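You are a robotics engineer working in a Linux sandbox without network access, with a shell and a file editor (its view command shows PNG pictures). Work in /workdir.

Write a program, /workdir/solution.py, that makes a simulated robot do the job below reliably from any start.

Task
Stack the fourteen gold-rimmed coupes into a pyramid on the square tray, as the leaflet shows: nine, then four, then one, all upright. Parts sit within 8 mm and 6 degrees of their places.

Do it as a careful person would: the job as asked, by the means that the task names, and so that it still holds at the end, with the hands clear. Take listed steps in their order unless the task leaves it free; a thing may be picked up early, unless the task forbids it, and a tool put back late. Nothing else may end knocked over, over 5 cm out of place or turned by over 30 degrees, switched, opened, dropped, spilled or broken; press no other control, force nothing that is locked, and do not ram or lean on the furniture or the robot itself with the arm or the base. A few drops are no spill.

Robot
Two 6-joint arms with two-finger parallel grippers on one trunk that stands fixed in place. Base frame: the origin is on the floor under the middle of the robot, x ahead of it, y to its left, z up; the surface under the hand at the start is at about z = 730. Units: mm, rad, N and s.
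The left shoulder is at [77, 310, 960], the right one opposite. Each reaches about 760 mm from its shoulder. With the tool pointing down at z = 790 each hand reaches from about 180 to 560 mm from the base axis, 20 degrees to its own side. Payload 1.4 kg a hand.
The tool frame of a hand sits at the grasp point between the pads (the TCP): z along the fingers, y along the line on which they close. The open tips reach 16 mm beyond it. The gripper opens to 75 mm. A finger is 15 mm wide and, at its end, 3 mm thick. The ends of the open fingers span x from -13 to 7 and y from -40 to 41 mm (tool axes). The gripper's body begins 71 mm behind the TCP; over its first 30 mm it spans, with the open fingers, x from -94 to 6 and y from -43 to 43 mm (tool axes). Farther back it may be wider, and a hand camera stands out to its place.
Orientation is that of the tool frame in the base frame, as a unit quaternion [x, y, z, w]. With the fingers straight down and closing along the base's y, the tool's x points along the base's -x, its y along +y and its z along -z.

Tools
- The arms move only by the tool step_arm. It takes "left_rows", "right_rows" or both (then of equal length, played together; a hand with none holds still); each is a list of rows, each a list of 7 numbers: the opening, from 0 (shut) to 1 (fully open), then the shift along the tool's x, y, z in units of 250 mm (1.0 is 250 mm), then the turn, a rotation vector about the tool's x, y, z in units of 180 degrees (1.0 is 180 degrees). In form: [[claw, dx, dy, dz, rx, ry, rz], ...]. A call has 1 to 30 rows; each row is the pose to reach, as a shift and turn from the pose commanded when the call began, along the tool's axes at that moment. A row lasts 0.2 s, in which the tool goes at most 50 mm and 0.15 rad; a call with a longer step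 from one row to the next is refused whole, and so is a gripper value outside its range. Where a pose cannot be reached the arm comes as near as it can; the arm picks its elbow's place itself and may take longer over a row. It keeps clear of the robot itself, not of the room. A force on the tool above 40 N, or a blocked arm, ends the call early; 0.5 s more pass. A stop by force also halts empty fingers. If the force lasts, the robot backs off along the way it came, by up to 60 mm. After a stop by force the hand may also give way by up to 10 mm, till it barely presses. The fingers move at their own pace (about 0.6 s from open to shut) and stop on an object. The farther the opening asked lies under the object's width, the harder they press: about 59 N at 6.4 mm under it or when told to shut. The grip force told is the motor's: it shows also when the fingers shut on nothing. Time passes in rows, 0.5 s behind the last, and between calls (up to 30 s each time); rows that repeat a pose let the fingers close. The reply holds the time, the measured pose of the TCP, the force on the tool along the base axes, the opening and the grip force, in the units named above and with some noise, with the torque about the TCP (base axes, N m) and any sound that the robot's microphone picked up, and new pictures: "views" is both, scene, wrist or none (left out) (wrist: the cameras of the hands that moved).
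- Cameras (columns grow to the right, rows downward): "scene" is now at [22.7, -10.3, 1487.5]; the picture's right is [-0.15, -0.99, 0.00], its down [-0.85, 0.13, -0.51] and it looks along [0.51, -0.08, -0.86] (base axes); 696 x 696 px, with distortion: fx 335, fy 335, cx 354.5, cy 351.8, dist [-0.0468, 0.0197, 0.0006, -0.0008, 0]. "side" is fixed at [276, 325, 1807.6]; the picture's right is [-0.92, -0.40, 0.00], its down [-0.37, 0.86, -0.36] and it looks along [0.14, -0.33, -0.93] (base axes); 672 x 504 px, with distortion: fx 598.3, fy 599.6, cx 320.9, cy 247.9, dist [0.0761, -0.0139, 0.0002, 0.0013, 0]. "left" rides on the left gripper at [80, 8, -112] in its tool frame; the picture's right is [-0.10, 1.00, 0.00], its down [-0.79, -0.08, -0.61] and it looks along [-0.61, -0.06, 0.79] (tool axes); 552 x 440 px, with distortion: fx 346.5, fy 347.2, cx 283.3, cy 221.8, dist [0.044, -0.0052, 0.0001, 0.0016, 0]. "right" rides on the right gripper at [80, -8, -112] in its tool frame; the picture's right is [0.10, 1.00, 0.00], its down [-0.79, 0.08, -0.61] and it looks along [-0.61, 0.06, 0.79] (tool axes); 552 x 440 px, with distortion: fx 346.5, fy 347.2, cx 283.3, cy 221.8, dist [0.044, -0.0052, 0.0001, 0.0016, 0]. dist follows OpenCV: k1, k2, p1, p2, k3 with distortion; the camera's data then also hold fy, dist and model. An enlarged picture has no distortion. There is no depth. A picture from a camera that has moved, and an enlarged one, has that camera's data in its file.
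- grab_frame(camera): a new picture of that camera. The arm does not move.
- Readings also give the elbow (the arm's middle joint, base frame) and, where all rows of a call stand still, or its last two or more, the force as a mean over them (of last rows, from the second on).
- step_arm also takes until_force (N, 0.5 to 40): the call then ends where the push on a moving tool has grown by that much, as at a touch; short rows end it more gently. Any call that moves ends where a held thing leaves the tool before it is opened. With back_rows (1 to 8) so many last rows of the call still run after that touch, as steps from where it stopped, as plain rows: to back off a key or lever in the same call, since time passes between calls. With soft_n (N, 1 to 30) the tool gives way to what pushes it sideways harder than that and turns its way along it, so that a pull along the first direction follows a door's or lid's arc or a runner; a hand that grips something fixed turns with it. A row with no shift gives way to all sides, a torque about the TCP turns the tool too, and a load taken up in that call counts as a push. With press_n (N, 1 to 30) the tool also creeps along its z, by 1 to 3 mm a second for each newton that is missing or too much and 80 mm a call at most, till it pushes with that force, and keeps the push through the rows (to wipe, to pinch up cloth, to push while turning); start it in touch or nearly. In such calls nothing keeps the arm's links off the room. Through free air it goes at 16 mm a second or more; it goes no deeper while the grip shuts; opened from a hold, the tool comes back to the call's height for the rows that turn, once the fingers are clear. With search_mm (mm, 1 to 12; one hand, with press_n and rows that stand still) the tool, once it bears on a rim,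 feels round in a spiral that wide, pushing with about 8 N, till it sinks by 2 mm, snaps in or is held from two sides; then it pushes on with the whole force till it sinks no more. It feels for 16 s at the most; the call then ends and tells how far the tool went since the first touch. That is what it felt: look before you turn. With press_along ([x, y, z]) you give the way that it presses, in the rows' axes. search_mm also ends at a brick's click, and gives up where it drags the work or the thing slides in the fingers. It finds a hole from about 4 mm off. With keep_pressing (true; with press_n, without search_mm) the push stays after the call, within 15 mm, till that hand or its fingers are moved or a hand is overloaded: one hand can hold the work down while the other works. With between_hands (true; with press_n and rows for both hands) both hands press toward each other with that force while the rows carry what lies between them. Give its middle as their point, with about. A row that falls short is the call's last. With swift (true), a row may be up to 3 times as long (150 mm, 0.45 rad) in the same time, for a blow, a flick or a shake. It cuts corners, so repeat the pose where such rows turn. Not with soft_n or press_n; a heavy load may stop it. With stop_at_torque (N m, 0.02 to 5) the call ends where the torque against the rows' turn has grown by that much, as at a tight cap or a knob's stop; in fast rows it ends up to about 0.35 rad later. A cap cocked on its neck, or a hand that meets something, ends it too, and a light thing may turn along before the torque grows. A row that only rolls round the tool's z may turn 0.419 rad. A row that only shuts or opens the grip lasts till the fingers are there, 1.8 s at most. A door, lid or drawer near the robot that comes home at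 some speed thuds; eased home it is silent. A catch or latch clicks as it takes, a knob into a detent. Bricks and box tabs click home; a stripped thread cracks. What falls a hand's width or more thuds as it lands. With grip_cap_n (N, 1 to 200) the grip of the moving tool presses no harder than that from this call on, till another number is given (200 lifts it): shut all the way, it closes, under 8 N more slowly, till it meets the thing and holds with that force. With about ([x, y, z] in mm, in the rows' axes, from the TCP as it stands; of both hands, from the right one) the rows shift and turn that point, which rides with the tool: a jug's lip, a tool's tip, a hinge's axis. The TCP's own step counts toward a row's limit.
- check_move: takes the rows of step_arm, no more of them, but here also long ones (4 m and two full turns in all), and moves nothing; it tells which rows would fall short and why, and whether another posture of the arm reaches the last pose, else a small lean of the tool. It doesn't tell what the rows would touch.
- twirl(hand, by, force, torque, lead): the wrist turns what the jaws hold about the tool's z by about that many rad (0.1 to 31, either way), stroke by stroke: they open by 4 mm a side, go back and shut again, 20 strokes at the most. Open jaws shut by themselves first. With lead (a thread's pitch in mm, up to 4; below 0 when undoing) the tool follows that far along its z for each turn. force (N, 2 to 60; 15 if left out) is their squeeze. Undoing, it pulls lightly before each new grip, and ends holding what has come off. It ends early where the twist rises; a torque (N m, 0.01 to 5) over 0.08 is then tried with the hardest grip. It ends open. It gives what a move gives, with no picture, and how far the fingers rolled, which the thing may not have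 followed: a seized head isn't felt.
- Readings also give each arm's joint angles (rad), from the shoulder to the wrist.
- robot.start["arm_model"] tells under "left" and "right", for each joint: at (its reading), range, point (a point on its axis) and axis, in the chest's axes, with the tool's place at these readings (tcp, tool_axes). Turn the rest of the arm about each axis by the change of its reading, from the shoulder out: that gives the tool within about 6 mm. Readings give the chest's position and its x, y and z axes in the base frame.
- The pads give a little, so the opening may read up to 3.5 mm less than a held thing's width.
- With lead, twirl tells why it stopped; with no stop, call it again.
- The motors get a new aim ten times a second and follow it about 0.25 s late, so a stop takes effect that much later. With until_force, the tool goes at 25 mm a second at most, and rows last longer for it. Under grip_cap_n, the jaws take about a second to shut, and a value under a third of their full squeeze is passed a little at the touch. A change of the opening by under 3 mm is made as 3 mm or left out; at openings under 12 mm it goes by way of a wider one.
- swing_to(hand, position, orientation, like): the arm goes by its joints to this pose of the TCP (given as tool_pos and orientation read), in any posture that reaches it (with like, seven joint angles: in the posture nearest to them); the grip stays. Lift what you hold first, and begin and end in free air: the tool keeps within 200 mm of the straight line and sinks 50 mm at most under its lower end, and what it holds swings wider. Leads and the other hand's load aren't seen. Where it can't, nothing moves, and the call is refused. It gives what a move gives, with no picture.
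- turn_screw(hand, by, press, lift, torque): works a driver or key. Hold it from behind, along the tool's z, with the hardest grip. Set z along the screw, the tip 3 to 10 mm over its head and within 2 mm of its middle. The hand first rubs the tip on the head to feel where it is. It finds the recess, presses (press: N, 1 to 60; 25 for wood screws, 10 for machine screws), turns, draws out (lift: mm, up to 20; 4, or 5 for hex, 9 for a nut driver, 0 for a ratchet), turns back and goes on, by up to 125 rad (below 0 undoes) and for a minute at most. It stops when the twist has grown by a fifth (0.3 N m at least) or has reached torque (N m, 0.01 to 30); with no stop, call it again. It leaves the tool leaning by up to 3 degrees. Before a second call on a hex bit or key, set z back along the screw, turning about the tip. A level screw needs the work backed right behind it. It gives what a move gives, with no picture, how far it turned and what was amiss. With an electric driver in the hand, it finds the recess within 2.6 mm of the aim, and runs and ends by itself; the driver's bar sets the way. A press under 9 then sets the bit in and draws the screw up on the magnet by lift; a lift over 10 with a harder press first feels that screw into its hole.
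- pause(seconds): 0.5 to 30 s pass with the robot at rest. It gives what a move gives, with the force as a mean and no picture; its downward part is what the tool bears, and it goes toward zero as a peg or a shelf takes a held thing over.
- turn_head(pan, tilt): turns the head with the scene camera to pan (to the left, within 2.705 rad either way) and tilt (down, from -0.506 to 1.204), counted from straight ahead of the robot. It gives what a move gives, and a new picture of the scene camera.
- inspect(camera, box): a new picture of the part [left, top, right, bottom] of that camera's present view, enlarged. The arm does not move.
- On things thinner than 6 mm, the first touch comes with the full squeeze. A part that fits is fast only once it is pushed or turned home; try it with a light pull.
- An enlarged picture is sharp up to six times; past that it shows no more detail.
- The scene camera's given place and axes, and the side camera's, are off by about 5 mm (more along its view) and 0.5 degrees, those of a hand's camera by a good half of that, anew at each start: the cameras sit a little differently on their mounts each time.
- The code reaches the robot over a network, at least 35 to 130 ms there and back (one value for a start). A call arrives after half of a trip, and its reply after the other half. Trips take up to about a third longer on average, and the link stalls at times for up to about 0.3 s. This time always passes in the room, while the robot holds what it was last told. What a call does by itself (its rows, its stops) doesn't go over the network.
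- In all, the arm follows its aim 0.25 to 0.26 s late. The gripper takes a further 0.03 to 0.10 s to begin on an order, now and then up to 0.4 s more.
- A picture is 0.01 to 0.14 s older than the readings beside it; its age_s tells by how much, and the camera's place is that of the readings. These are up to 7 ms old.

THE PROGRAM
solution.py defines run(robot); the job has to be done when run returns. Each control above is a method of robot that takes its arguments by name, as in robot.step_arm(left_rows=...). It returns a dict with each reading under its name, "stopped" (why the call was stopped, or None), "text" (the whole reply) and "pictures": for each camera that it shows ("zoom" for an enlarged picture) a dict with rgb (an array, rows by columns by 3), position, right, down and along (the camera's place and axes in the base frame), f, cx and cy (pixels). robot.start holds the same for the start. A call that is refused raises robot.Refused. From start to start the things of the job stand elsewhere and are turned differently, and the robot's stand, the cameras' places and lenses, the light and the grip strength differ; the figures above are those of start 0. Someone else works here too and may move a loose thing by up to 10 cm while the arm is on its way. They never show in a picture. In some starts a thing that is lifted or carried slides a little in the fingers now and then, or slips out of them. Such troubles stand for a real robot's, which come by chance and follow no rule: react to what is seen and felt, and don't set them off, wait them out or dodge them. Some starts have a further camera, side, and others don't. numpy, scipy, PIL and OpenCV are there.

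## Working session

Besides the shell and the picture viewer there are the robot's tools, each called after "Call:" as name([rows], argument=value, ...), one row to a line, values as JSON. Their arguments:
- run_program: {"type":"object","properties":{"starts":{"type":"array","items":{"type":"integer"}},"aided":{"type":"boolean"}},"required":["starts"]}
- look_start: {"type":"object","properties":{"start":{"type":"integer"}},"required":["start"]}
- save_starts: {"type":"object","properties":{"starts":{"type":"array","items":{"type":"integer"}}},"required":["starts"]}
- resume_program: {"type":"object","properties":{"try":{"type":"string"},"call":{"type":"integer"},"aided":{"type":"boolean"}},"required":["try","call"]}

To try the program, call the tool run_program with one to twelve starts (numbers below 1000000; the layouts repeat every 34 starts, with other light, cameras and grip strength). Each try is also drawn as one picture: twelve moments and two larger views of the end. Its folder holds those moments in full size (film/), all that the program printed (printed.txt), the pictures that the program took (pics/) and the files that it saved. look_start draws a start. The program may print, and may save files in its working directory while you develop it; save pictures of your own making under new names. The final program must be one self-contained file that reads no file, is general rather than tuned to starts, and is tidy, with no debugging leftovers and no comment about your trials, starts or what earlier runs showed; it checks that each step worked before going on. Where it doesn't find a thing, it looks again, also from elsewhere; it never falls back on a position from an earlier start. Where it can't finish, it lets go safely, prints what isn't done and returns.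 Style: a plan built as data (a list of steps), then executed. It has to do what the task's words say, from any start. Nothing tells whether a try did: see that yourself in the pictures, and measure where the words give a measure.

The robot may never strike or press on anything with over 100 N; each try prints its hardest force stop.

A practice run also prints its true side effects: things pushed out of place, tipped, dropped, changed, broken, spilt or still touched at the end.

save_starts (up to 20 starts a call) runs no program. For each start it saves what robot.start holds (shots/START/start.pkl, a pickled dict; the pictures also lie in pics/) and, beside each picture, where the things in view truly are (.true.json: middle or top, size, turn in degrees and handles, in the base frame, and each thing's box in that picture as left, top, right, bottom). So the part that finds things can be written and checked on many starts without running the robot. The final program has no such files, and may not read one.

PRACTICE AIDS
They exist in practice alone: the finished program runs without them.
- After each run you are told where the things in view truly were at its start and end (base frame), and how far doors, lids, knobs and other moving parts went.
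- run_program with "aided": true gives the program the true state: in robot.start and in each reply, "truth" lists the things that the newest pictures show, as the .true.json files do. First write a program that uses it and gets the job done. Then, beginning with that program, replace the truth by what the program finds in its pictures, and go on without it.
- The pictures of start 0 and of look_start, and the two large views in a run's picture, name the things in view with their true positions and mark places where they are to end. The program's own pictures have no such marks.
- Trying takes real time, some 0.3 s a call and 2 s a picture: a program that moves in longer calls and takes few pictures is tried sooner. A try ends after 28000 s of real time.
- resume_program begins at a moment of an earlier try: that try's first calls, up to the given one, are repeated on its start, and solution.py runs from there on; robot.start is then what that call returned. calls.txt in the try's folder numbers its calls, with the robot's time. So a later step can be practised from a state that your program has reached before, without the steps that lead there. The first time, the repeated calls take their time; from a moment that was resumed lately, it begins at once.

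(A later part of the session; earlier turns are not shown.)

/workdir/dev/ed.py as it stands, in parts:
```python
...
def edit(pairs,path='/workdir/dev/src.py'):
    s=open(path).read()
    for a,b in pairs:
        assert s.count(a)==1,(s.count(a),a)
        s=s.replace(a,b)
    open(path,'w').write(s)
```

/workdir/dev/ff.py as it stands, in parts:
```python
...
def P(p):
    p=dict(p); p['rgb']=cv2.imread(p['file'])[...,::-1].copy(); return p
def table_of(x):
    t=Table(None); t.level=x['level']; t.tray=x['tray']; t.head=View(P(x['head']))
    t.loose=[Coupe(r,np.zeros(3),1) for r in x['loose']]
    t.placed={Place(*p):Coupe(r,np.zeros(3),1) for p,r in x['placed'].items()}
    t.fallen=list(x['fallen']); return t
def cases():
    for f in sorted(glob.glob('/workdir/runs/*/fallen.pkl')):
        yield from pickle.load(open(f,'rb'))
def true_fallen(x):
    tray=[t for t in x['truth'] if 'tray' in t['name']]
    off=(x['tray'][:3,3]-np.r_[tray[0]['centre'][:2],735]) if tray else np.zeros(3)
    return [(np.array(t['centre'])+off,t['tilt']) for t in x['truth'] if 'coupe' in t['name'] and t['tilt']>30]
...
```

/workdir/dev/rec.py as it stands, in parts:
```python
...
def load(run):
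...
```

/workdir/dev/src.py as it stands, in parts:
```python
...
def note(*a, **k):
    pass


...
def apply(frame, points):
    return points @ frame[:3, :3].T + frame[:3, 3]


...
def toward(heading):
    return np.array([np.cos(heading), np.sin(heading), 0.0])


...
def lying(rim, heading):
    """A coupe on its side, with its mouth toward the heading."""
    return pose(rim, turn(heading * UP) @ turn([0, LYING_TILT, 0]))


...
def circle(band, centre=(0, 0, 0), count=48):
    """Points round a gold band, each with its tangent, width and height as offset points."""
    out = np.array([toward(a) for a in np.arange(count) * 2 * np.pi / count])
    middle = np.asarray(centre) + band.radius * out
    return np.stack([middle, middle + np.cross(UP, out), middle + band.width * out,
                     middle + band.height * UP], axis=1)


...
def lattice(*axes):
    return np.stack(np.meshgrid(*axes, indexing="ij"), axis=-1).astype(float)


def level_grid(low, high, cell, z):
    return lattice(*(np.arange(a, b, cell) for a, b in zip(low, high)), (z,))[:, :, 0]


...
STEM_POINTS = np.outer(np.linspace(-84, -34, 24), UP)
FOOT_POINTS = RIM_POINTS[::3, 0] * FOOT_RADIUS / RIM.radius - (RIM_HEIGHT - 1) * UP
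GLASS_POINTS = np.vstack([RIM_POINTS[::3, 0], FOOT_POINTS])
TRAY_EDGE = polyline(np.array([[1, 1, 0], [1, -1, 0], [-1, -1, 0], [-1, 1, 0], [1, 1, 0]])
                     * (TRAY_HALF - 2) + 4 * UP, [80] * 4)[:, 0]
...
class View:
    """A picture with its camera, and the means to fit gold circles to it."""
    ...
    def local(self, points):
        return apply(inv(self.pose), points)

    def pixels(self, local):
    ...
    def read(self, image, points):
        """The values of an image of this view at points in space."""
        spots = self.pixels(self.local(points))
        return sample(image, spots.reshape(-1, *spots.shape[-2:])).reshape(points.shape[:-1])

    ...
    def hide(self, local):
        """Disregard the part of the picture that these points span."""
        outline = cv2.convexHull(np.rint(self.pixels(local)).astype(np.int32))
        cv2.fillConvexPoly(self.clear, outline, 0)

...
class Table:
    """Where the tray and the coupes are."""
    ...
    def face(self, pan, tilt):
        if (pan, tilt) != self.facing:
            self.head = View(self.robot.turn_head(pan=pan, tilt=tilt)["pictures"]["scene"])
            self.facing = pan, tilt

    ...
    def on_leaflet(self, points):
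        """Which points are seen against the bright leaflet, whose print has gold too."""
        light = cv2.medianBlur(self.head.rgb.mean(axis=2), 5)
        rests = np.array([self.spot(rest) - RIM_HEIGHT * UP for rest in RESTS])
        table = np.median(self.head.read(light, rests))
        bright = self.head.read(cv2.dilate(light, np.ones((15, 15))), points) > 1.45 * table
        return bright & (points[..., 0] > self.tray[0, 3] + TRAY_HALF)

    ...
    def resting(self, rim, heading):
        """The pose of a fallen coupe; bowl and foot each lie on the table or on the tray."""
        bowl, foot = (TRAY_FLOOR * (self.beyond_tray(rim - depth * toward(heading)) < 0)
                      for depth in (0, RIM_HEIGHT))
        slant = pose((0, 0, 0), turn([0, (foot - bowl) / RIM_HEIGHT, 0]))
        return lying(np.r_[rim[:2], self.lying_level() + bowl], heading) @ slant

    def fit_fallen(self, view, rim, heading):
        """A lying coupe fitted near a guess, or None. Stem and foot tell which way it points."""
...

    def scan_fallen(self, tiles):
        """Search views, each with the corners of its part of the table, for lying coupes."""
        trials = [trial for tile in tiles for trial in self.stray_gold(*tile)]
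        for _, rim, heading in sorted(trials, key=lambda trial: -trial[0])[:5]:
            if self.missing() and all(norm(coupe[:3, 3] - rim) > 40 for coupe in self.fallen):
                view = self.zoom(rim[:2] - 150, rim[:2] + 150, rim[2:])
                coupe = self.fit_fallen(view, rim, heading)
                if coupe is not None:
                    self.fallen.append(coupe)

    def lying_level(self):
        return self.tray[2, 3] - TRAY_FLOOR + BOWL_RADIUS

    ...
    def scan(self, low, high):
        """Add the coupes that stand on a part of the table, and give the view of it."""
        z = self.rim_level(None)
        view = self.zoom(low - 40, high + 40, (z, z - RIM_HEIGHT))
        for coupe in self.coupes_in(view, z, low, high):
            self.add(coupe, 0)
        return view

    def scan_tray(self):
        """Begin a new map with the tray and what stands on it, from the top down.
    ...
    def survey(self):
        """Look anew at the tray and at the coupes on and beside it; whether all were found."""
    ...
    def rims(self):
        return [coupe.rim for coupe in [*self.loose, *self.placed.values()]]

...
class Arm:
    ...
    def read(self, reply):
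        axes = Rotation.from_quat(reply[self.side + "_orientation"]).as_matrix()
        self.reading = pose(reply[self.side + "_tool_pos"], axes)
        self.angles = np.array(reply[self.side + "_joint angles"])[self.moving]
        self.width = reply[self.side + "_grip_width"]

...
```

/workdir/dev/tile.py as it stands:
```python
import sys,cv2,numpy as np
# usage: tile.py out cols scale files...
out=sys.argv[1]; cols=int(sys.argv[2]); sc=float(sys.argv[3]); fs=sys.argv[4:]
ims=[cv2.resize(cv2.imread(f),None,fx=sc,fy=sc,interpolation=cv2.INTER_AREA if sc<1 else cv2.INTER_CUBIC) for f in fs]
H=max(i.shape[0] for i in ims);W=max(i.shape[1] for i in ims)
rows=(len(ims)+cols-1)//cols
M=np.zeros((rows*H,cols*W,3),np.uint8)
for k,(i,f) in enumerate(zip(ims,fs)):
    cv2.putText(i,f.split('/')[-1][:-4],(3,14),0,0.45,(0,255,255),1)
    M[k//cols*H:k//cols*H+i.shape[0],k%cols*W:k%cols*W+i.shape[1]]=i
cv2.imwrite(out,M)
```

```bash
cd /workdir; cat runs/031_start74/printed.txt; ls runs/031_start74/pics | wc -l; head -5 runs/031_start74/calls.txt | cut -c1-200; grep -n "turn_head" runs/031_start74/calls.txt | head -12 | cut -c1-160; ls runs/031_start74/pics | sed -n 305,365p | tr '\n' ' '
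```

```text
set a coupe: second layer, back left: the left arm stopped: stopped in row 8 (left hand): the held thing left the tool; the commanded pose is now the measured one
set a coupe: second layer, back left: the hand camera does not show the coupe over its place
set a coupe: back row, middle: the coupe has been moved
set a coupe: back row, middle: no coupe can be brought there
set a coupe: back row, middle: no coupe can be brought there
set a coupe: back row, middle: no coupe can be brought there
set a coupe: back row, middle: no coupe can be brought there
set a coupe: back row, middle: no coupe can be brought there
set a coupe: back row, middle: no coupe can be brought there
set a coupe: back row, middle: no coupe can be brought there
set a coupe: back row, middle: no coupe can be brought there
set a coupe: back row, middle: no coupe can be brought there
set a coupe: back row, middle: no coupe can be brought there
Not done: set a coupe: back row, middle; set a coupe: back row, left; set a coupe: back row, right; set a coupe: second layer, back left; set a coupe: second layer, back right; set a coupe: second layer, front left; set a coupe: second layer, front right; set a coupe: top
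718
1 3.4 s step_arm
2 8.2 s step_arm
3 9.4 s turn_head
4 9.4 s grab_frame
5 9.8 s inspect
3:3 9.4 s turn_head
294:294 516.9 s turn_head
305:305 523.1 s turn_head
315:315 529.2 s turn_head
363:363 598.7 s turn_head
375:375 604.7 s turn_head
386:386 610.4 s turn_head
234_left.json 234_left.png 235_left.json 235_left.png 236_left.json 236_left.png 237_left.json 237_left.png 238_zoom.json 238_zoom.png 240_left.json 240_left.png 241_left.json 241_left.png 243_left.json 243_left.png 244_left.json 244_left.png 245_left.json 245_left.png 246_left.json 246_left.png 247_left.json 247_left.png 248_left.json 248_left.png 249_left.json 249_left.png 250_left.json 250_left.png 256_zoom.json 256_zoom.png 257_zoom.json 257_zoom.png 258_zoom.json 258_zoom.png 260_left.json 260_left.png 261_left.json 261_left.png 262_left.json 262_left.png 263_left.json 263_left.png 264_left.json 264_left.png 265_zoom.json 265_zoom.png 267_left.json 267_left.png 268_left.json 268_left.png 269_left.json 269_left.png 271_left.json 271_left.png 272_left.json 272_left.png 273_left.json 273_left.png 274_left.json 
```

```bash
cd /workdir; sed -n 274,330p runs/031_start74/calls.txt | tr '\n' ';'; echo; ls runs/031_start74/pics | grep png | awk -F_ '$1>=274 && $1<=330' | tr '\n' ' '; cat runs/031_start74/pics/324_zoom.json; cd runs/031_start74/pics; python3 /workdir/dev/tile.py /workdir/dev/o.png 2 1.0 $(ls | grep png | grep zoom | awk -F_ '$1==282 || $1==283|| $1==295 || $1==306 || $1==316 || $1==324' | head -4)
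```

```text
274 486.7 s step_arm;275 488.5 s step_arm;276 490.9 s step_arm;277 493.6 s step_arm;278 497.0 s step_arm;279 498.8 s step_arm;280 501.0 s step_arm;281 506.4 s step_arm;282 506.5 s inspect;283 506.8 s inspect;284 506.9 s inspect;285 507.0 s inspect;286 507.1 s inspect;287 507.4 s inspect;288 507.5 s inspect;289 507.7 s inspect;290 507.9 s inspect;291 511.1 s inspect;292 513.4 s step_arm;293 515.6 s step_arm;294 516.9 s turn_head;295 517.0 s inspect;296 517.3 s inspect;297 517.4 s inspect;298 517.6 s inspect;299 517.7 s inspect;300 517.9 s inspect;301 518.0 s inspect;302 518.2 s inspect;303 518.4 s inspect;304 521.5 s inspect;305 523.1 s turn_head;306 523.2 s inspect;307 523.5 s inspect;308 523.6 s inspect;309 523.8 s inspect;310 523.9 s inspect;311 524.3 s inspect;312 524.4 s inspect;313 524.6 s inspect;314 524.8 s inspect;315 529.2 s turn_head;316 529.4 s inspect;317 529.6 s inspect;318 529.8 s inspect;319 529.9 s inspect;320 530.0 s inspect;321 530.2 s inspect;322 530.4 s inspect;323 530.5 s inspect;324 530.7 s inspect;325 533.7 s inspect;326 534.1 s check_move;327 539.3 s step_arm;328 541.3 s step_arm;329 542.7 s step_arm;330 545.0 s step_arm;
274_left.png 275_left.png 276_left.png 281_zoom.png 282_zoom.png 283_zoom.png 285_right.png 287_right.png 288_right.png 289_right.png 290_zoom.png 292_right.png 293_right.png 294_right.png 295_right.png 296_right.png 297_right.png 298_right.png 299_right.png 301_right.png 302_right.png 307_zoom.png 308_zoom.png 309_zoom.png 311_left.png 312_left.png 313_left.png 314_zoom.png 317_left.png 318_left.png 319_left.png 320_left.png 324_zoom.png 325_zoom.png 326_zoom.png 327_zoom.png 328_zoom.png 329_zoom.png 330_zoom.png {"position": [25.3, -7.2, 1489.8], "right": [-0.1003, -0.995, 0.0], "down": [-0.8372, 0.0844, -0.5403],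 "along": [0.5376, -0.0542, -0.8415], "f": 1658.3, "cx": 297.3, "cy": 357.2, "age_s": 0.018}
```

View /workdir/dev/o.png

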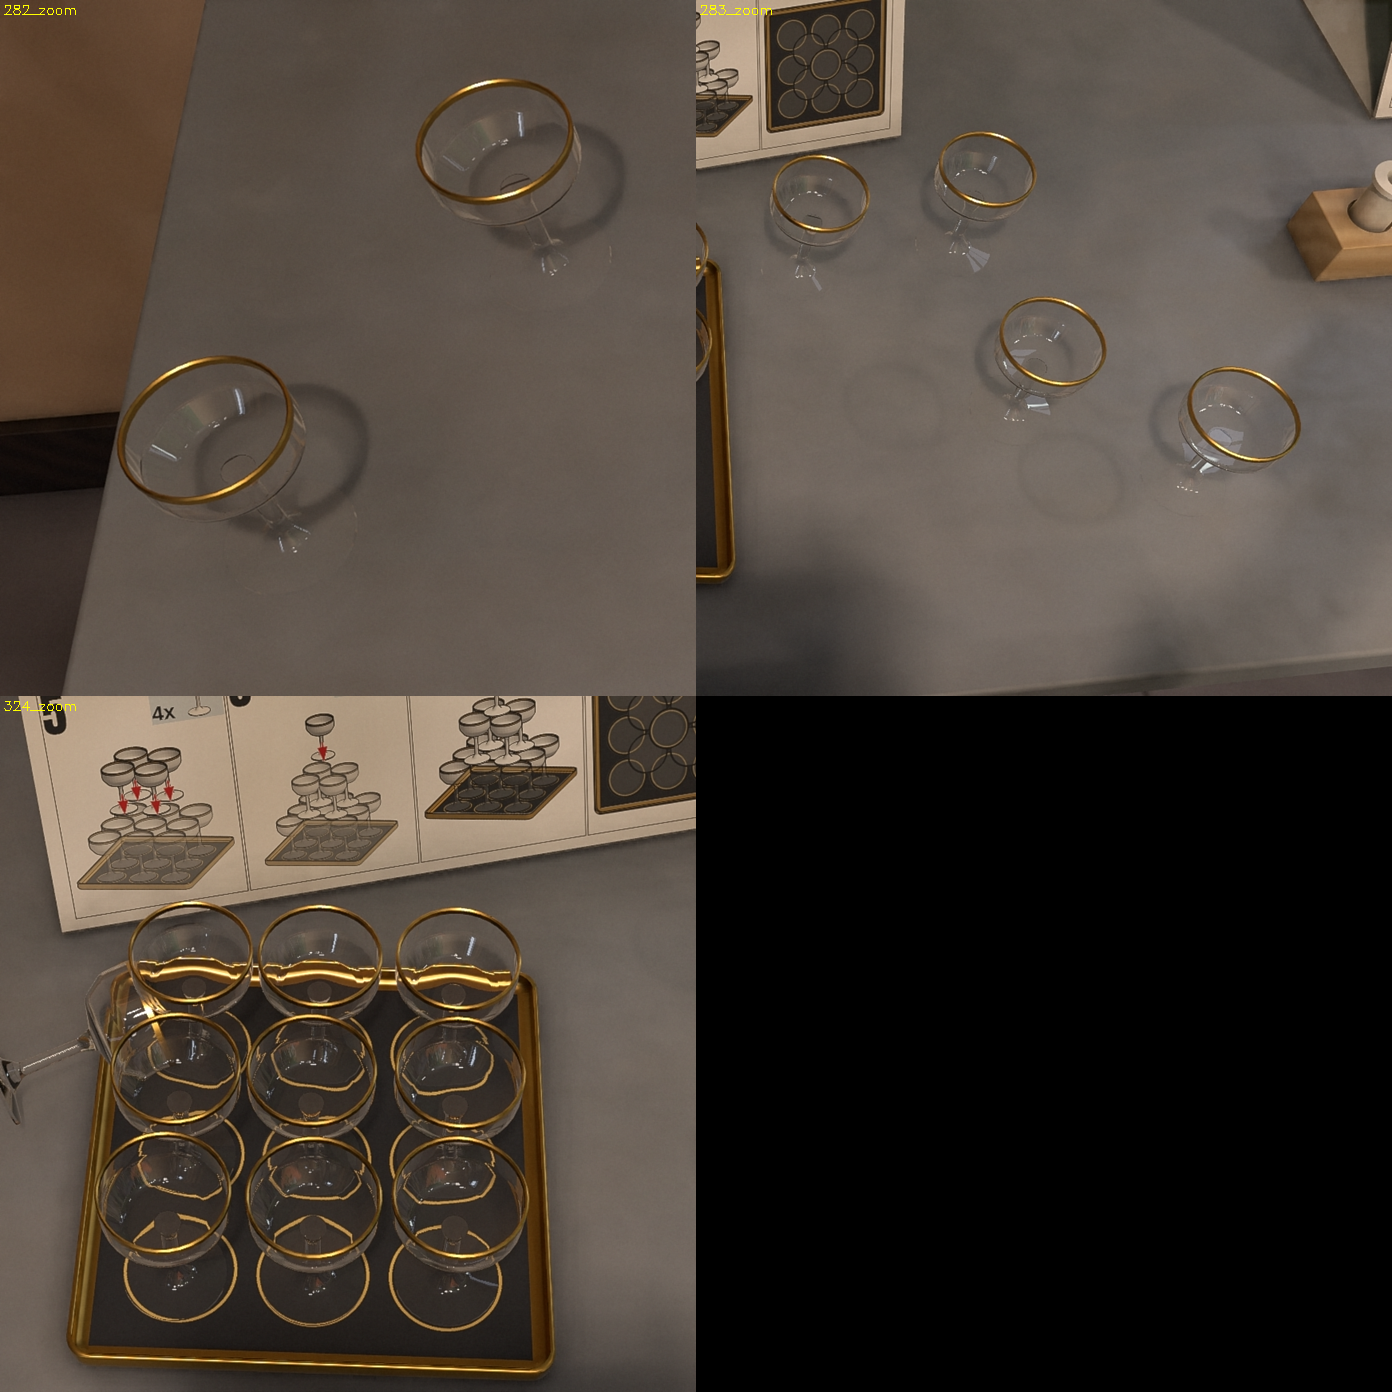

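```bash
cd /workdir/runs/031_start74/pics; ls | grep png | awk -F_ '$1>=324 && $1<=370' | tr '\n' ' '; python3 /workdir/dev/tile.py /workdir/dev/o.png 4 0.5 $(ls | grep png | awk -F_ '$1>=325 && $1<=336')
```

```text
324_zoom.png 325_zoom.png 326_zoom.png 327_zoom.png 328_zoom.png 329_zoom.png 330_zoom.png 331_zoom.png 332_zoom.png 333_zoom.png 337_scene.png 338_zoom.png 339_zoom.png 340_zoom.png 341_zoom.png 342_zoom.png 343_zoom.png 344_zoom.png 345_zoom.png 346_zoom.png 347_zoom.png 348_scene.png 349_zoom.png 350_zoom.png 351_zoom.png 352_zoom.png 353_zoom.png 354_zoom.png 355_zoom.png 356_zoom.png 357_zoom.png 358_scene.png 359_zoom.png 360_zoom.png 361_zoom.png 362_zoom.png 363_zoom.png 364_zoom.png 365_zoom.png 366_zoom.png 367_zoom.png 368_zoom.png 370_left.png 
```

View /workdir/dev/o.png

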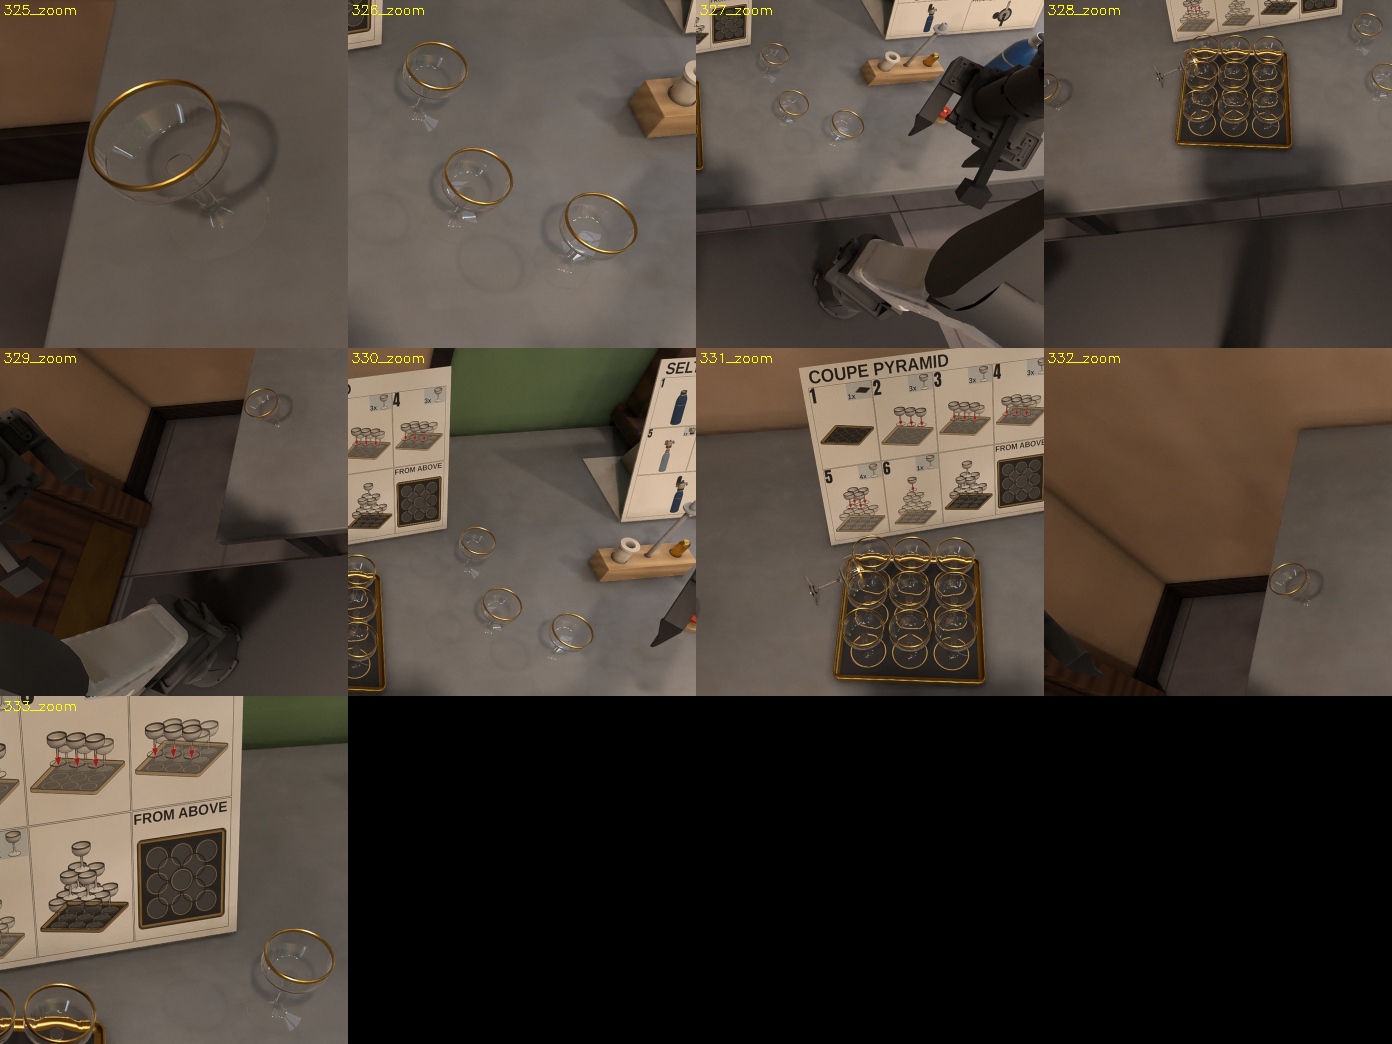

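```bash
cd /workdir; cp dev/src.py dev/src_v8a.py; python3 - <<'E'
import sys; sys.path.insert(0,'dev'); from ed import edit
edit([
('''        return coupe if glass > 0.45 and share > 0.5 else None
''','''        return coupe if glass > 0.45 and share > min(0.5, 1.33 - glass) else None

    def stray_stem(self, view, spot):
        """A coupe near a spot that lies with its stem and foot on the bare table, or None."""
        for outline in [apply(self.tray, TRAY_EDGE)] + [GLASS_POINTS + rim for rim in self.rims()]:
            view.hide(view.local(outline))
        bare = cv2.erode(view.clear, np.ones((15, 15)))
        beside = lattice((0,), (-13, 13), (-45, -55, -65, -112)).reshape(-1, 3)
        probes = np.vstack([STEM_POINTS[::2], FOOT_POINTS[::2], beside])
        weights = np.repeat([0.6 / 12, 0.4 / 12, -1 / 8], [12, 12, 8])
        heading = 0
        for reach, cell, sweep, size in ((120, 3, np.pi, 5), (6, 0.5, 0.2, 2)):
            edges, trials = bare * view.edges(size), []
            grid = level_grid(spot[:2] - reach, spot[:2] + reach, cell, self.lying_level())
            grid = grid[~self.on_leaflet(grid)]
            for heading in heading + sweep * np.linspace(-1, 1, 50):
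                points = grid[:, None] + apply(lying((0, 0, 0), heading), probes)
                score = view.read(edges, points) @ weights
                trials.append((score.max(), grid[score.argmax()], heading))
            score, spot, heading = max(trials, key=lambda trial: trial[0])
        note('stem?', spot, np.degrees(heading), score)
        return self.resting(spot, heading) if score > 0.5 else None
''')])
E
cat > dev/fs.py <<'E'
from ff import *
import json,time
last=[]; S.note=lambda *a,**k: last.append(a)
rng=np.random.default_rng(0); prev=None
for x in cases():
    t=table_of(x); v=View(P(x['pic']),t.level)
    r=t.fit_fallen(v,x['rim'],x['heading']); a=last[-1]
    key=(x['run'],tuple((a[1]//3).tolist()))
    if key==prev: continue
    prev=key
    t0=time.time(); t.stray_stem(v,x['rim']+np.r_[rng.uniform(-40,40,2),0]); b=last[-1]
    tf=true_fallen(x); c=b[1]-42.5*toward(np.radians(b[2]))
    d=min([(round(float(norm((c-p)[:2]))),tl) for p,tl in tf],default=None)
    print(x['run'][5:],x['k'],r is not None,a[1],round(a[2]),'| stem',b[1],round((b[2]+180)%360-180),round(float(b[3]),2),d,round(time.time()-t0,1))
E
python3 dev/fs.py
```

```text
032_start0 140 True [367.7  95.9 756.3] -173 | stem [366.  104.1 756.8] -178 0.68 (4, 86) 0.5
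032_start10 103 True [ 291.9 -258.6  756.9] -149 | stem [ 151.8 -375.2  757.1] 179 0.63 (193, 86) 0.4
032_start10 132 True [ 351.7 -259.3  756.8] 98 | stem [ 347.1 -260.5  757.1] 101 0.69 (2, 87) 0.4
032_start10 244 True [ 350.2 -298.2  756.7] -160 | stem [ 350.  -300.1  757.1] -154 0.64 (2, 86) 0.4
032_start10 276 True [ 352.7 -339.4  757.1] -128 | stem [ 347.  -336.2  757.1] -129 0.79 (3, 87) 0.4
032_start10 371 True [295.  -6. 757.] -162 | stem [ 224.8 -167.8  757.1] -93 0.72 (172, 91) 0.5
032_start10 372 False [ 741.5 -343.2  757. ] -19 | stem [ 740.1 -303.3  757.1] -98 0.7 (490, 91) 0.2
032_start10 385 True [295.4  -3.1 757. ] -162 | stem [ 224.4 -153.4  757.1] -93 0.77 (164, 91) 0.4
032_start10 386 False [ 744.6 -303.4  757. ] 12 | stem [ 718.6 -293.7  757.1] -120 0.65 (483, 91) 0.1
032_start10 397 True [293.3  -8.8 756.7] -162 | stem [235.   95.8 757.1] -88 0.68 (168, 91) 0.4
032_start10 408 True [295.   -5.9 756.9] -162 | stem [298.3 -62.1 757.1] -78 0.64 (54, 91) 0.4
032_start10 409 False [ 743.1 -304.4  757.1] 13 | stem [ 695.1 -284.7  757.1] -40 0.55 (420, 91) 0.1
032_start10 410 False [ 744.1 -343.9  757.1] -11 | stem [ 632.7 -269.3  757.1] -95 0.69 (381, 91) 0.2
032_start11 205 True [319.3 239.3 760.6] 95 | stem [317.8 240.  760.6] 96 0.91 (2, 86) 0.4
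032_start11 355 False [ 395.6 -255.4  760.7] -113 | stem [ 394.8 -254.5  760.6] -110 0.83 (3, 86) 0.5
032_start11 368 True [ 390.9 -252.   760.6] -111 | stem [ 384.6 -250.4  760.6] -113 0.79 (3, 86) 0.5
032_start2 180 False [ 603.7 -194.5  762.2] -173 | stem [ 666.8 -173.8  762. ] -112 0.67 (411, 86) 0.3
032_start2 193 False [702.5 124.9 762. ] 76 | stem [663.  203.3 762. ] 80 0.72 (368, 86) 0.2
032_start2 194 False [ 654.4 -212.   762. ] -37 | stem [ 671.9 -173.3  762. ] -107 0.68 (414, 86) 0.1
032_start2 205 False [ 819.3 -225.3  762.1] 125 | stem [ 866.2 -353.9  762. ] -142 0.48 (692, 86) 0.1
032_start2 206 False [ 661.5 -210.2  762. ] -28 | stem [ 673.2 -176.3  762. ] -108 0.66 (413, 86) 0.2
032_start2 207 False [711.5 123.3 762.2] 45 | stem [667. 191. 762.] 79 0.71 (364, 86) 0.2
032_start2 218 False [ 603.3 -194.6  762.2] -174 | stem [ 560.8 -250.3  762. ] -110 0.77 (364, 86) 0.2
032_start3 75 False [434.8 177.3 766. ] 111 | stem [438.2 176.4 766.2] 114 0.88 (3, 86) 0.5
032_start3 76 False [ 738.7 -121.   766.1] 24 | stem [ 639.7 -213.9  766.2] -86 0.74 (360, 86) 0.1
032_start3 89 True [439.5 179.2 766.2] 111 | stem [437.  176.1 766.2] 114 0.82 (3, 86) 0.5
032_start3 100 True [445.4 179.3 766.2] 112 | stem [438.1 177.2 766.2] 114 0.9 (3, 86) 0.5
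032_start3 133 False [434.1 177.  766. ] 111 | stem [439.4 177.  766.2] 113 0.89 (2, 86) 0.5
032_start3 146 True [437.8 178.6 766.1] 111 | stem [438.  177.2 766.2] 112 0.81 (3, 86) 0.5
032_start3 157 True [446.  179.6 766.2] 112 | stem [443.5 178.2 766.2] 111 0.87 (1, 86) 0.5
032_start3 186 False [437.2 178.  766.1] 111 | stem [438.9 176.4 766.2] 114 0.86 (3, 86) 0.5
032_start3 187 False [ 738.1 -120.3  766.2] 27 | stem [ 640.8 -215.6  766.2] -85 0.75 (362, 86) 0.2
032_start3 200 True [437.7 178.4 766.1] 111 | stem [442.4 178.3 766.2] 108 0.85 (3, 86) 0.5
032_start3 201 False [672.5 -35.5 766.1] 167 | stem [576.5   8.4 766.2] -175 0.81 (208, 86) 0.2
032_start3 212 True [437.5 176.6 766. ] 112 | stem [437.7 176.9 766.2] 115 0.9 (3, 86) 0.5
032_start3 248 False [434.  176.9 766. ] 111 | stem [441.3 177.7 766.2] 112 0.87 (2, 86) 0.5
032_start3 249 False [ 739.  -121.7  766.2] 22 | stem [ 736.7 -115.6  766.2] -87 0.68 (350, 86) 0.1
032_start3 262 False [430.9 177.  766. ] 111 | stem [433.  175.5 766.2] 117 0.83 (4, 86) 0.4
032_start3 263 False [ 737.  -122.2  766.2] 24 | stem [ 729.6 -110.9  766.2] -92 0.69 (346, 86) 0.1
032_start3 274 True [445.8 179.4 766.2] 112 | stem [441.4 178.3 766.2] 112 0.89 (1, 86) 0.4
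032_start3 302 False [434.5 177.1 766. ] 111 | stem [438.6 176.8 766.2] 114 0.88 (2, 86) 0.5
032_start3 303 False [ 738.2 -120.6  766.2] 26 | stem [ 639.3 -215.1  766.2] -86 0.72 (361, 86) 0.1
032_start3 316 True [437.8 178.4 766.2] 111 | stem [438.2 177.3 766.2] 112 0.84 (3, 86) 0.5
032_start3 349 False [434.2 177.1 766. ] 111 | stem [440.4 177.1 766.2] 112 0.88 (2, 86) 0.5
032_start3 362 True [439.2 179.  766.1] 110 | stem [439.7 177.3 766.2] 111 0.83 (3, 86) 0.5
032_start3 363 False [ 737.  -122.3  766.2] 24 | stem [ 728.7 -111.1  766.2] -92 0.69 (346, 86) 0.1
032_start3 374 True [445.9 179.5 766.2] 112 | stem [437.7 177.6 766.2] 115 0.86 (3, 86) 0.5
032_start3 405 False [435.  177.3 766. ] 111 | stem [438.5 176.1 766.2] 114 0.88 (3, 86) 0.5
032_start3 406 False [ 738.2 -120.5  766.2] 26 | stem [599.9 -78.7 766.2] 174 0.65 (290, 86) 0.1
032_start3 419 False [431.1 177.  766. ] 111 | stem [436.7 176.3 766.2] 114 0.82 (3, 86) 0.5
032_start3 420 False [ 737.  -122.3  766.2] 24 | stem [ 636.9 -219.4  766.2] -87 0.75 (365, 86) 0.2
032_start3 431 True [445.5 179.5 766.2] 112 | stem [440.7 178.4 766.2] 113 0.9 (1, 86) 0.4
032_start3 462 True [402.  208.6 766.2] 135 | stem [398.3 205.1 766.2] 138 0.79 (5, 87) 0.4
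032_start3 491 True [399.3 205.8 766. ] 134 | stem [393.9 201.5 766.2] 137 0.8 (5, 86) 0.4
032_start3 582 True [392.9 167.2 765.7] 144 | stem [390.7 166.6 766.2] 145 0.83 (1, 86) 0.5
032_start3 670 True [353.  205.5 765.7] 171 | stem [353.1 199.3 766.2] 176 0.76 (4, 86) 0.4
032_start3 761 True [398.  206.8 765.8] 164 | stem [398.  203.8 766.2] 166 0.71 (2, 86) 0.4
032_start4 192 True [334.3 248.1 763.7] 171 | stem [333.1 247.5 764.1] 169 0.71 (2, 86) 0.4
032_start4 222 True [409.1 233.4 763.7] 166 | stem [409.3 231.3 764.1] 168 0.7 (1, 87) 0.5
032_start5 309 False [ 700.4 -148.2  762.8] -39 | stem [652.8 -93.2 762.7] -108 0.68 (571, 87) 0.2
032_start5 310 False [ 706.7 -110.   762.7] 21 | stem [ 711.5 -108.6  762.7] -102 0.66 (628, 87) 0.1
032_start5 322 False [ 707.9 -152.9  762.9] -8 | stem [ 711.3 -115.   762.7] -106 0.61 (629, 87) 0.1
032_start5 323 False [ 712.  -116.6  762.8] 13 | stem [592.7 -95.2 762.7] -172 0.67 (546, 87) 0.2
032_start5 336 False [662.  -88.1 762.9] 114 | stem [672.5 -14.4 762.7] -89 0.78 (570, 87) 0.2
032_start5 497 False [707.7 187.8 762.6] 102 | stem [666.  269.6 762.7] 83 0.67 (588, 87) 0.2
032_start6 118 True [ 367.3 -265.5  758.1] -104 | stem [ 362.4 -265.2  758.1] -107 0.82 (2, 86) 0.4
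032_start6 180 True [ 402.2 -226.5  757.8] -166 | stem [ 364.8 -167.7  758.1] 112 0.6 (63, 87) 0.4
032_start6 358 True [399.7 191.5 757.8] 137 | stem [399.6 181.5 758.1] 140 0.57 (9, 86) 0.5
032_start7 205 False [438.7 -66.5 763.2] -85 | stem [ 378.4 -165.9  758.2] -86 0.55 (114, 86) 0.4
032_start7 206 False [ 718.6 -247.   758.2] 180 | stem [ 764.7 -336.4  758.2] -104 0.63 (442, 86) 0.1
032_start7 207 False [ 777.1 -338.2  758.1] 17 | stem [ 665.7 -411.5  758.2] -91 0.71 (421, 86) 0.1
032_start7 220 True [434.  -62.5 763.2] -83 | stem [ 371.9 -101.9  758.2] -83 0.53 (71, 86) 0.4
032_start7 233 True [434.8 -66.3 763.2] -85 | stem [369.  -74.7 758.2] 98 0.58 (108, 86) 0.4
032_start7 234 False [ 776.6 -338.3  758.3] 16 | stem [ 662.4 -416.2  758.2] -93 0.71 (424, 86) 0.1
032_start7 235 False [701.4 -34.1 758.2] -49 | stem [665.7  52.4 758.2] 78 0.59 (232, 86) 0.2
032_start7 248 True [431.2 -62.6 763.1] -83 | stem [ 373.3 -116.8  758.2] -83 0.53 (79, 86) 0.4
032_start8 336 True [359.8 194.8 767.7] 92 | stem [356.3 194.2 767.6] 94 0.91 (1, 86) 0.5
032_start9 117 True [286.1 214.3 765.9] 132 | stem [280.9 208.2 765.8] 132 0.74 (7, 86) 0.4
032_start9 145 True [284.1 212.5 765.8] 132 | stem [281.  208.6 765.8] 132 0.77 (7, 86) 0.4
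032_start9 238 True [286.  214.1 765.9] 132 | stem [279.7 207.3 765.8] 134 0.72 (7, 86) 0.4
032_start9 268 True [311.2 191.1 765.9] 97 | stem [313.5 190.9 765.8] 95 0.84 (1, 86) 0.5
```

```bash
cd /workdir; python3 - <<'E'
import sys; sys.path.insert(0,'dev'); from ed import edit
edit([
('''        beside = lattice((0,), (-13, 13), (-45, -55, -65, -112)).reshape(-1, 3)
        probes = np.vstack([STEM_POINTS[::2], FOOT_POINTS[::2], beside])
        weights = np.repeat([0.6 / 12, 0.4 / 12, -1 / 8], [12, 12, 8])
        heading = 0
''','''        parts = [STEM_POINTS[::2], *(FOOT_POINTS[side * FOOT_POINTS[:, 1] > 17] for side in (1, -1)),
                 lattice((0,), (-13, 13), (-45, -55, -65)).reshape(-1, 3),
                 lattice((0,), (-3, 0, 3), (-118, -126)).reshape(-1, 3)]
        heading = 0
'''),
('''                points = grid[:, None] + apply(lying((0, 0, 0), heading), probes)
                score = view.read(edges, points) @ weights
''','''                *glass, beside, beyond = (
                    view.read(edges, grid[:, None] + apply(lying((0, 0, 0), heading), part)).mean(1)
                    for part in parts)
                score = (glass[0] + np.mean(glass, 0) + np.min(glass, 0)) / 3 - beside - beyond
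'''),
('(6, 0.5, 0.2, 2)','(6, 0.5, 0.2, 3)'),
])
E
python3 dev/fs.py | awk -F'|' '{print substr($1,1,22) "|" $2}' | awk 'NR<24 || NR>50'
```

```text
032_start0 140 True [3| stem [377.   23.1 756.8] -93 0.6 (48, 86) 0.6
032_start10 103 True [| stem [ 157.3 -381.7  757.1] -177 0.5 (192, 86) 0.7
032_start10 132 True [| stem [ 347.6 -260.   757.1] 101 0.54 (2, 87) 0.7
032_start10 244 True [| stem [ 264.  -368.1  757.1] 11 0.46 (191, 86) 0.6
032_start10 276 True [| stem [ 350.5 -339.2  757.1] -127 0.71 (1, 87) 0.6
032_start10 371 True [| stem [228.8 -64.3 757.1] 89 0.4 (157, 91) 0.6
032_start10 372 False | stem [ 732.1 -301.3  757.1] -108 0.57 (489, 91) 0.3
032_start10 385 True [| stem [229.9  74.1 757.1] -93 0.41 (149, 91) 0.6
032_start10 386 False | stem [ 702.1 -297.2  757.1] -109 0.61 (464, 91) 0.2
032_start10 397 True [| stem [159.5 106.3 757.1] -126 0.47 (203, 91) 0.6
032_start10 408 True [| stem [230.8 -54.6 757.1] 95 0.4 (146, 91) 0.6
032_start10 409 False | stem [ 738.6 -307.2  757.1] -105 0.57 (496, 91) 0.2
032_start10 410 False | stem [ 742.2 -303.3  757.1] -98 0.58 (492, 91) 0.3
032_start11 205 True [| stem [319.8 240.  760.6] 95 0.73 (1, 86) 0.6
032_start11 355 False | stem [ 395.3 -254.5  760.6] -109 0.74 (3, 86) 0.6
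032_start11 368 True [| stem [ 418.1 -146.4  760.6] 77 0.62 (25, 86) 0.6
032_start2 180 False [| stem [ 673.3 -176.3  762. ] -108 0.48 (415, 86) 0.4
032_start2 193 False [| stem [771.  203.3 762. ] 84 0.42 (474, 86) 0.2
032_start2 194 False [| stem [ 543.4 -114.8  762. ] 171 0.47 (321, 86) 0.2
032_start2 205 False [| stem [ 858.7 -355.9  762. ] 90 0.39 (700, 86) 0.2
032_start2 206 False [| stem [ 654.2 -158.8  762. ] 31 0.53 (376, 86) 0.3
032_start2 207 False [| stem [747. 200. 762.] 107 0.42 (463, 86) 0.2
032_start2 218 False [| stem [ 670.8 -175.8  762. ] -107 0.48 (412, 86) 0.3
032_start3 420 False [| stem [ 690.9 -123.9  766.2] -100 0.63 (330, 86) 0.2
032_start3 431 True [4| stem [437.2 177.4 766.2] 115 0.81 (3, 86) 0.6
032_start3 462 True [4| stem [399.8 206.1 766.2] 137 0.68 (4, 87) 0.6
032_start3 491 True [3| stem [394.9 202.  766.2] 136 0.72 (4, 86) 0.6
032_start3 582 True [3| stem [392.2 169.1 766.2] 143 0.69 (1, 86) 0.6
032_start3 670 True [3| stem [353.6 201.3 766.2] 174 0.61 (3, 86) 0.6
032_start3 761 True [3| stem [396.  206.8 766.2] 162 0.53 (2, 86) 0.6
032_start4 192 True [3| stem [265.6 370.  764.1] 2 0.46 (198, 86) 0.6
032_start4 222 True [4| stem [499.3 321.8 764.1] -85 0.44 (148, 87) 0.6
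032_start5 309 False [| stem [ 692.8 -112.2  762.7] -93 0.61 (603, 87) 0.3
032_start5 310 False [| stem [582.  -35.1 762.7] -128 0.52 (508, 87) 0.2
032_start5 322 False [| stem [661.3 -98.  762.7] -102 0.54 (573, 87) 0.2
032_start5 323 False [| stem [597.2 -96.2 762.7] -169 0.6 (549, 87) 0.3
032_start5 336 False [| stem [669.  -15.4 762.7] -88 0.77 (566, 87) 0.3
032_start5 497 False [| stem [602.   53.6 762.7] 158 0.34 (538, 87) 0.3
032_start6 118 True [ | stem [ 362.9 -265.2  758.1] -107 0.78 (1, 86) 0.6
032_start6 180 True [ | stem [ 502.8 -279.7  758.1] -74 0.43 (53, 87) 0.6
032_start6 358 True [3| stem [307.6 123.5 758.1] -2 0.27 (172, 86) 0.6
032_start7 205 False [| stem [360.9 -27.9 758.2] -90 0.39 (76, 86) 0.6
032_start7 206 False [| stem [ 726.7 -330.9  758.2] -110 0.53 (413, 86) 0.2
032_start7 207 False [| stem [ 726.2 -332.   758.2] -110 0.51 (413, 86) 0.2
032_start7 220 True [4| stem [ 370.9 -113.9  758.2] 97 0.34 (145, 86) 0.6
032_start7 233 True [4| stem [363.5 -33.2 758.2] -87 0.35 (73, 86) 0.6
032_start7 234 False [| stem [ 773.9 -342.2  758.2] -94 0.47 (446, 86) 0.2
032_start7 235 False [| stem [643.7  65.9 758.2] 95 0.55 (225, 86) 0.3
032_start7 248 True [4| stem [ 368.3 -112.3  758.2] 101 0.34 (143, 86) 0.6
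032_start8 336 True [3| stem [358.3 196.2 767.6] 93 0.87 (2, 86) 0.6
032_start9 117 True [2| stem [281.4 208.7 765.8] 132 0.54 (6, 86) 0.6
032_start9 145 True [2| stem [281.  208.6 765.8] 133 0.6 (6, 86) 0.6
032_start9 238 True [2| stem [278.7 207.8 765.8] 135 0.51 (7, 86) 0.6
032_start9 268 True [3| stem [314.  190.9 765.8] 96 0.64 (2, 86) 0.6
```

```bash
cd /workdir; python3 - <<'E'
import re
s=open('dev/src.py').read()
a=s.index('    def stray_stem('); b=s.index('    def scan_fallen(')
s=s[:a]+'''    def stray_stem(self, view, spot):
        """A lying coupe near a spot with its rim out of sight and its stem in the open, or None."""
        for outline in [apply(self.tray, TRAY_EDGE)] + [GLASS_POINTS + rim for rim in self.rims()]:
            view.hide(view.local(outline))
        bare = cv2.erode(view.clear, np.ones((31, 31)))
        parts = [STEM_POINTS[::2], *(FOOT_POINTS[k * FOOT_POINTS[:, 1] > 17] for k in (1, -1)),
                 lattice((0,), (-13, 13), (-45, -55, -65)).reshape(-1, 3)]
        heading = 0
        for reach, cell, sweep, size in ((120, 3, np.pi, 5), (6, 0.5, 0.2, 3)):
            edges, trials = bare * view.edges(size), []
            grid = level_grid(spot[:2] - reach, spot[:2] + reach, cell, self.lying_level())
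            grid = grid.reshape(-1, 1, 3)
            for heading in heading + sweep * np.linspace(-1, 1, 50):
                coupe = lying((0, 0, 0), heading)
                stem, *foot, beside = (view.read(edges, grid + apply(coupe, part)).mean(axis=1)
                                       for part in parts)
                score = ((stem + np.minimum(*foot)) / 2 - beside - view.read(bare, grid[:, 0])
                         - self.on_leaflet(grid[:, 0] + apply(coupe, STEM_POINTS[0])))
                trials.append((score.max(), grid[score.argmax(), 0], heading))
            score, spot, heading = max(trials, key=lambda trial: trial[0])
        note('stem?', spot, np.degrees(heading), score)
        return self.resting(spot, heading) if score > 0.55 else None

'''+s[b:]
open('dev/src.py','w').write(s)
E
cat > dev/f74.py <<'E'
from ff import *
import json
def L(n,c='zoom'):
    f=f'/workdir/runs/031_start74/pics/{n:03d}_{c}'; p=json.load(open(f+'.json')); p['file']=f+'.png'; return P(p)
class R:
    def __init__(s,n): s.n=n
    def nx(s,c): s.n+=1; return {'pictures':{c:L(s.n-1,c)}}
    def inspect(s,**k): return s.nx('zoom')
    def turn_head(s,**k): return s.nx('scene')
    grab_frame=turn_head
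def state():
    import os
    first=min(int(f[:3]) for f in os.listdir('/workdir/runs/031_start74/pics') if 'scene' in f and int(f[:3])>0)
    r=R(first); t=Table(r); t.face(-0.1,1.0); t.survey()
    r.n=324; t.scan_tray()
    for k in (325,326): t.scan(t.LOW,t.HIGH)
    return t
if __name__=='__main__':
    t=state(); print(t.tray[:3,3],len(t.loose),len(t.placed))
    S.note=lambda *a,**k: print(*a)
    lost=apply(t.tray,np.array([55,160,0.]))
    for n in (328,331,342,345,353,356,363,366):
        v=View(L(n),t.level); c=t.stray_stem(v,lost)
        if n==331 and c is not None:
            im=np.ascontiguousarray(v.rgb[...,::-1].astype(np.uint8)); im=cv2.resize(im,None,fx=4,fy=4)
            px=(v.pixels(v.local(apply(c,np.vstack([GLASS_POINTS,STEM_POINTS]))))+.5)*4
            for p in px: cv2.circle(im,tuple(np.rint(p).astype(int).tolist()),2,(0,255,0),-1)
            x,y=px.mean(0).astype(int); cv2.imwrite('/workdir/dev/o.png',im[y-300:y+300,x-400:x+400])
E
python3 dev/f74.py; python3 dev/fs.py | awk -F'|' '{print substr($1,1,22) "|" $2}' | awk 'NR<24 || NR>50'
```

```text
032_start0 140 True [3| stem [369.  167.6 756.8] 121 0.59 (35, 86) 1.5
032_start10 103 True [| stem [ 371.8 -196.2  757.1] 44 0.41 (17, 86) 1.5
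032_start10 132 True [| stem [ 449.1 -308.5  757.1] -25 0.53 (54, 87) 1.5
032_start10 244 True [| stem [ 454.5 -326.1  757.1] -14 0.44 (40, 86) 1.5
032_start10 276 True [| stem [ 457.5 -327.7  757.1] 6 0.48 (48, 87) 1.5
032_start10 371 True [| stem [383.3  24.7 757.1] 23 0.59 (8, 91) 1.5
032_start10 372 False | stem [ 650.1 -319.3  757.1] -163 0.68 (473, 91) 1.5
032_start10 385 True [| stem [385.4  25.1 757.1] 22 0.57 (9, 91) 1.5
032_start10 386 False | stem [ 650.6 -316.2  757.1] -165 0.57 (475, 91) 1.5
032_start10 397 True [| stem [386.5  -3.7 757.1] 7 0.61 (16, 91) 1.5
032_start10 408 True [| stem [376.3  42.9 757.1] 31 0.47 (14, 91) 1.5
032_start10 409 False | stem [ 643.6 -250.2  757.1] 133 0.55 (443, 91) 1.5
032_start10 410 False | stem [ 644.2 -249.8  757.1] 132 0.55 (443, 91) 1.6
032_start11 205 True [| stem [369.8 297.  760.6] 54 0.6 (69, 86) 1.6
032_start11 355 False | stem [ 369.3 -130.   760.6] 133 0.42 (54, 86) 1.6
032_start11 368 True [| stem [ 389.1 -344.9  760.6] -102 0.21 (91, 86) 1.6
032_start2 180 False [| stem [ 547.3 -206.8  762. ] -163 0.43 (363, 86) 1.5
032_start2 193 False [| stem [703.5  29.8 762. ] -95 -0.38 (400, 86) 1.5
032_start2 194 False [| stem [ 534.4 -215.8  762. ] -175 0.44 (368, 86) 1.5
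032_start2 205 False [| stem [ 801.2 -149.9  762. ] 117 -0.29 (556, 86) 1.5
032_start2 206 False [| stem [ 550.7 -208.8  762. ] -162 0.46 (364, 86) 1.5
032_start2 207 False [| stem [666.5 200.  762. ] 120 -0.39 (395, 86) 1.5
032_start2 218 False [| stem [ 547.8 -205.3  762. ] -165 0.49 (364, 86) 1.5
032_start3 420 False [| stem [ 611.9 -259.9  766.2] -151 0.05 (427, 86) 1.7
032_start3 431 True [4| stem [538.7 128.4 766.2] -28 0.56 (44, 86) 1.8
032_start3 462 True [4| stem [495.8 210.1 766.2] 10 0.53 (31, 87) 1.8
032_start3 491 True [3| stem [508.9 206.5 766.2] 2 0.53 (49, 86) 1.8
032_start3 582 True [3| stem [362.2  66.6 766.2] -112 0.42 (61, 86) 1.8
032_start3 670 True [3| stem [250.6  45.3 766.2] -64 0.31 (199, 86) 1.9
032_start3 761 True [3| stem [307.5  60.3 766.2] -22 0.2 (207, 86) 1.8
032_start4 192 True [3| stem [466.1 319.  764.1] -100 0.36 (154, 86) 1.7
032_start4 222 True [4| stem [521.8 241.8 764.1] 4 0.47 (33, 87) 1.8
032_start5 309 False [| stem [ 616.3 -139.2  762.7] -154 0.65 (575, 87) 1.7
032_start5 310 False [| stem [ 618.5 -144.1  762.7] -151 0.63 (577, 87) 1.8
032_start5 322 False [| stem [ 625.3 -151.   762.7] -148 0.63 (581, 87) 1.8
032_start5 323 False [| stem [607.2 -53.2 762.7] -161 0.68 (549, 87) 1.9
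032_start5 336 False [| stem [600.  -26.4 762.7] -173 0.67 (544, 87) 1.9
032_start5 497 False [| stem [564.   57.6 762.7] -131 0.12 (491, 87) 1.9
032_start6 118 True [ | stem [ 466.9 -232.7  758.1] 13 0.57 (53, 86) 1.7
032_start6 180 True [ | stem [ 512.3 -204.2  758.1] 13 0.47 (29, 87) 1.7
032_start6 358 True [3| stem [414.1  67.5 758.1] -121 0.37 (59, 86) 1.8
032_start7 205 False [| stem [367.4  -1.4 758.2] -4 0.35 (105, 86) 1.9
032_start7 206 False [| stem [ 652.2 -376.4  758.2] -158 0.36 (429, 86) 1.8
032_start7 207 False [| stem [ 668.7 -419.   758.2] -142 0.41 (461, 86) 1.7
032_start7 220 True [4| stem [355.4  11.6 758.2] -17 0.4 (119, 86) 1.7
032_start7 233 True [4| stem [369.    0.3 758.2] 4 0.35 (103, 86) 1.7
032_start7 234 False [| stem [ 653.4 -376.2  758.2] -159 0.4 (430, 86) 1.7
032_start7 235 False [| stem [ 606.7 -116.6  758.2] 170 0.68 (243, 86) 1.7
032_start7 248 True [4| stem [357.3  27.2 758.2] 9 0.42 (117, 86) 1.7
032_start8 336 True [3| stem [356.3 195.2 767.6] 94 -0.08 (0, 86) 1.8
032_start9 117 True [2| stem [319.9 251.2 765.8] 43 0.57 (48, 86) 1.8
032_start9 145 True [2| stem [319.  251.1 765.8] 43 0.56 (48, 86) 1.8
032_start9 238 True [2| stem [228.7  56.8 765.8] -90 0.36 (119, 86) 1.8
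032_start9 268 True [3| stem [384.   60.4 765.8] -44 0.22 (70, 86) 1.9Traceback (most recent call last):
  File "/workdir/dev/f74.py", line 19, in <module>
    t=state(); print(t.tray[:3,3],len(t.loose),len(t.placed))
  File "/workdir/dev/f74.py", line 15, in state
    r.n=324; t.scan_tray()
             ~~~~~~~~~~~^^
  File "/workdir/dev/src.py", line 618, in scan_tray
    view = self.view_tray()
  File "/workdir/dev/src.py", line 458, in view_tray
    seen = self.find_tray()
  File "/workdir/dev/src.py", line 425, in find_tray
    view = View(self.robot.grab_frame(camera="scene")["pictures"]["scene"], self.level)
                ~~~~~~~~~~~~~~~~~~~~~^^^^^^^^^^^^^^^^
  File "/workdir/dev/f74.py", line 9, in turn_head
    def turn_head(s,**k): return s.nx('scene')
                                 ~~~~^^^^^^^^^
  File "/workdir/dev/f74.py", line 7, in nx
    def nx(s,c): s.n+=1; return {'pictures':{c:L(s.n-1,c)}}
                                               ~^^^^^^^^^
  File "/workdir/dev/f74.py", line 4, in L
    f=f'/workdir/runs/031_start74/pics/{n:03d}_{c}'; p=json.load(open(f+'.json')); p['file']=f+'.png'; return P(p)
                                                                 ~~~~^^^^^^^^^^^
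FileNotFoundError: [Errno 2] No such file or directory: '/workdir/runs/031_start74/pics/325_scene.json'
```

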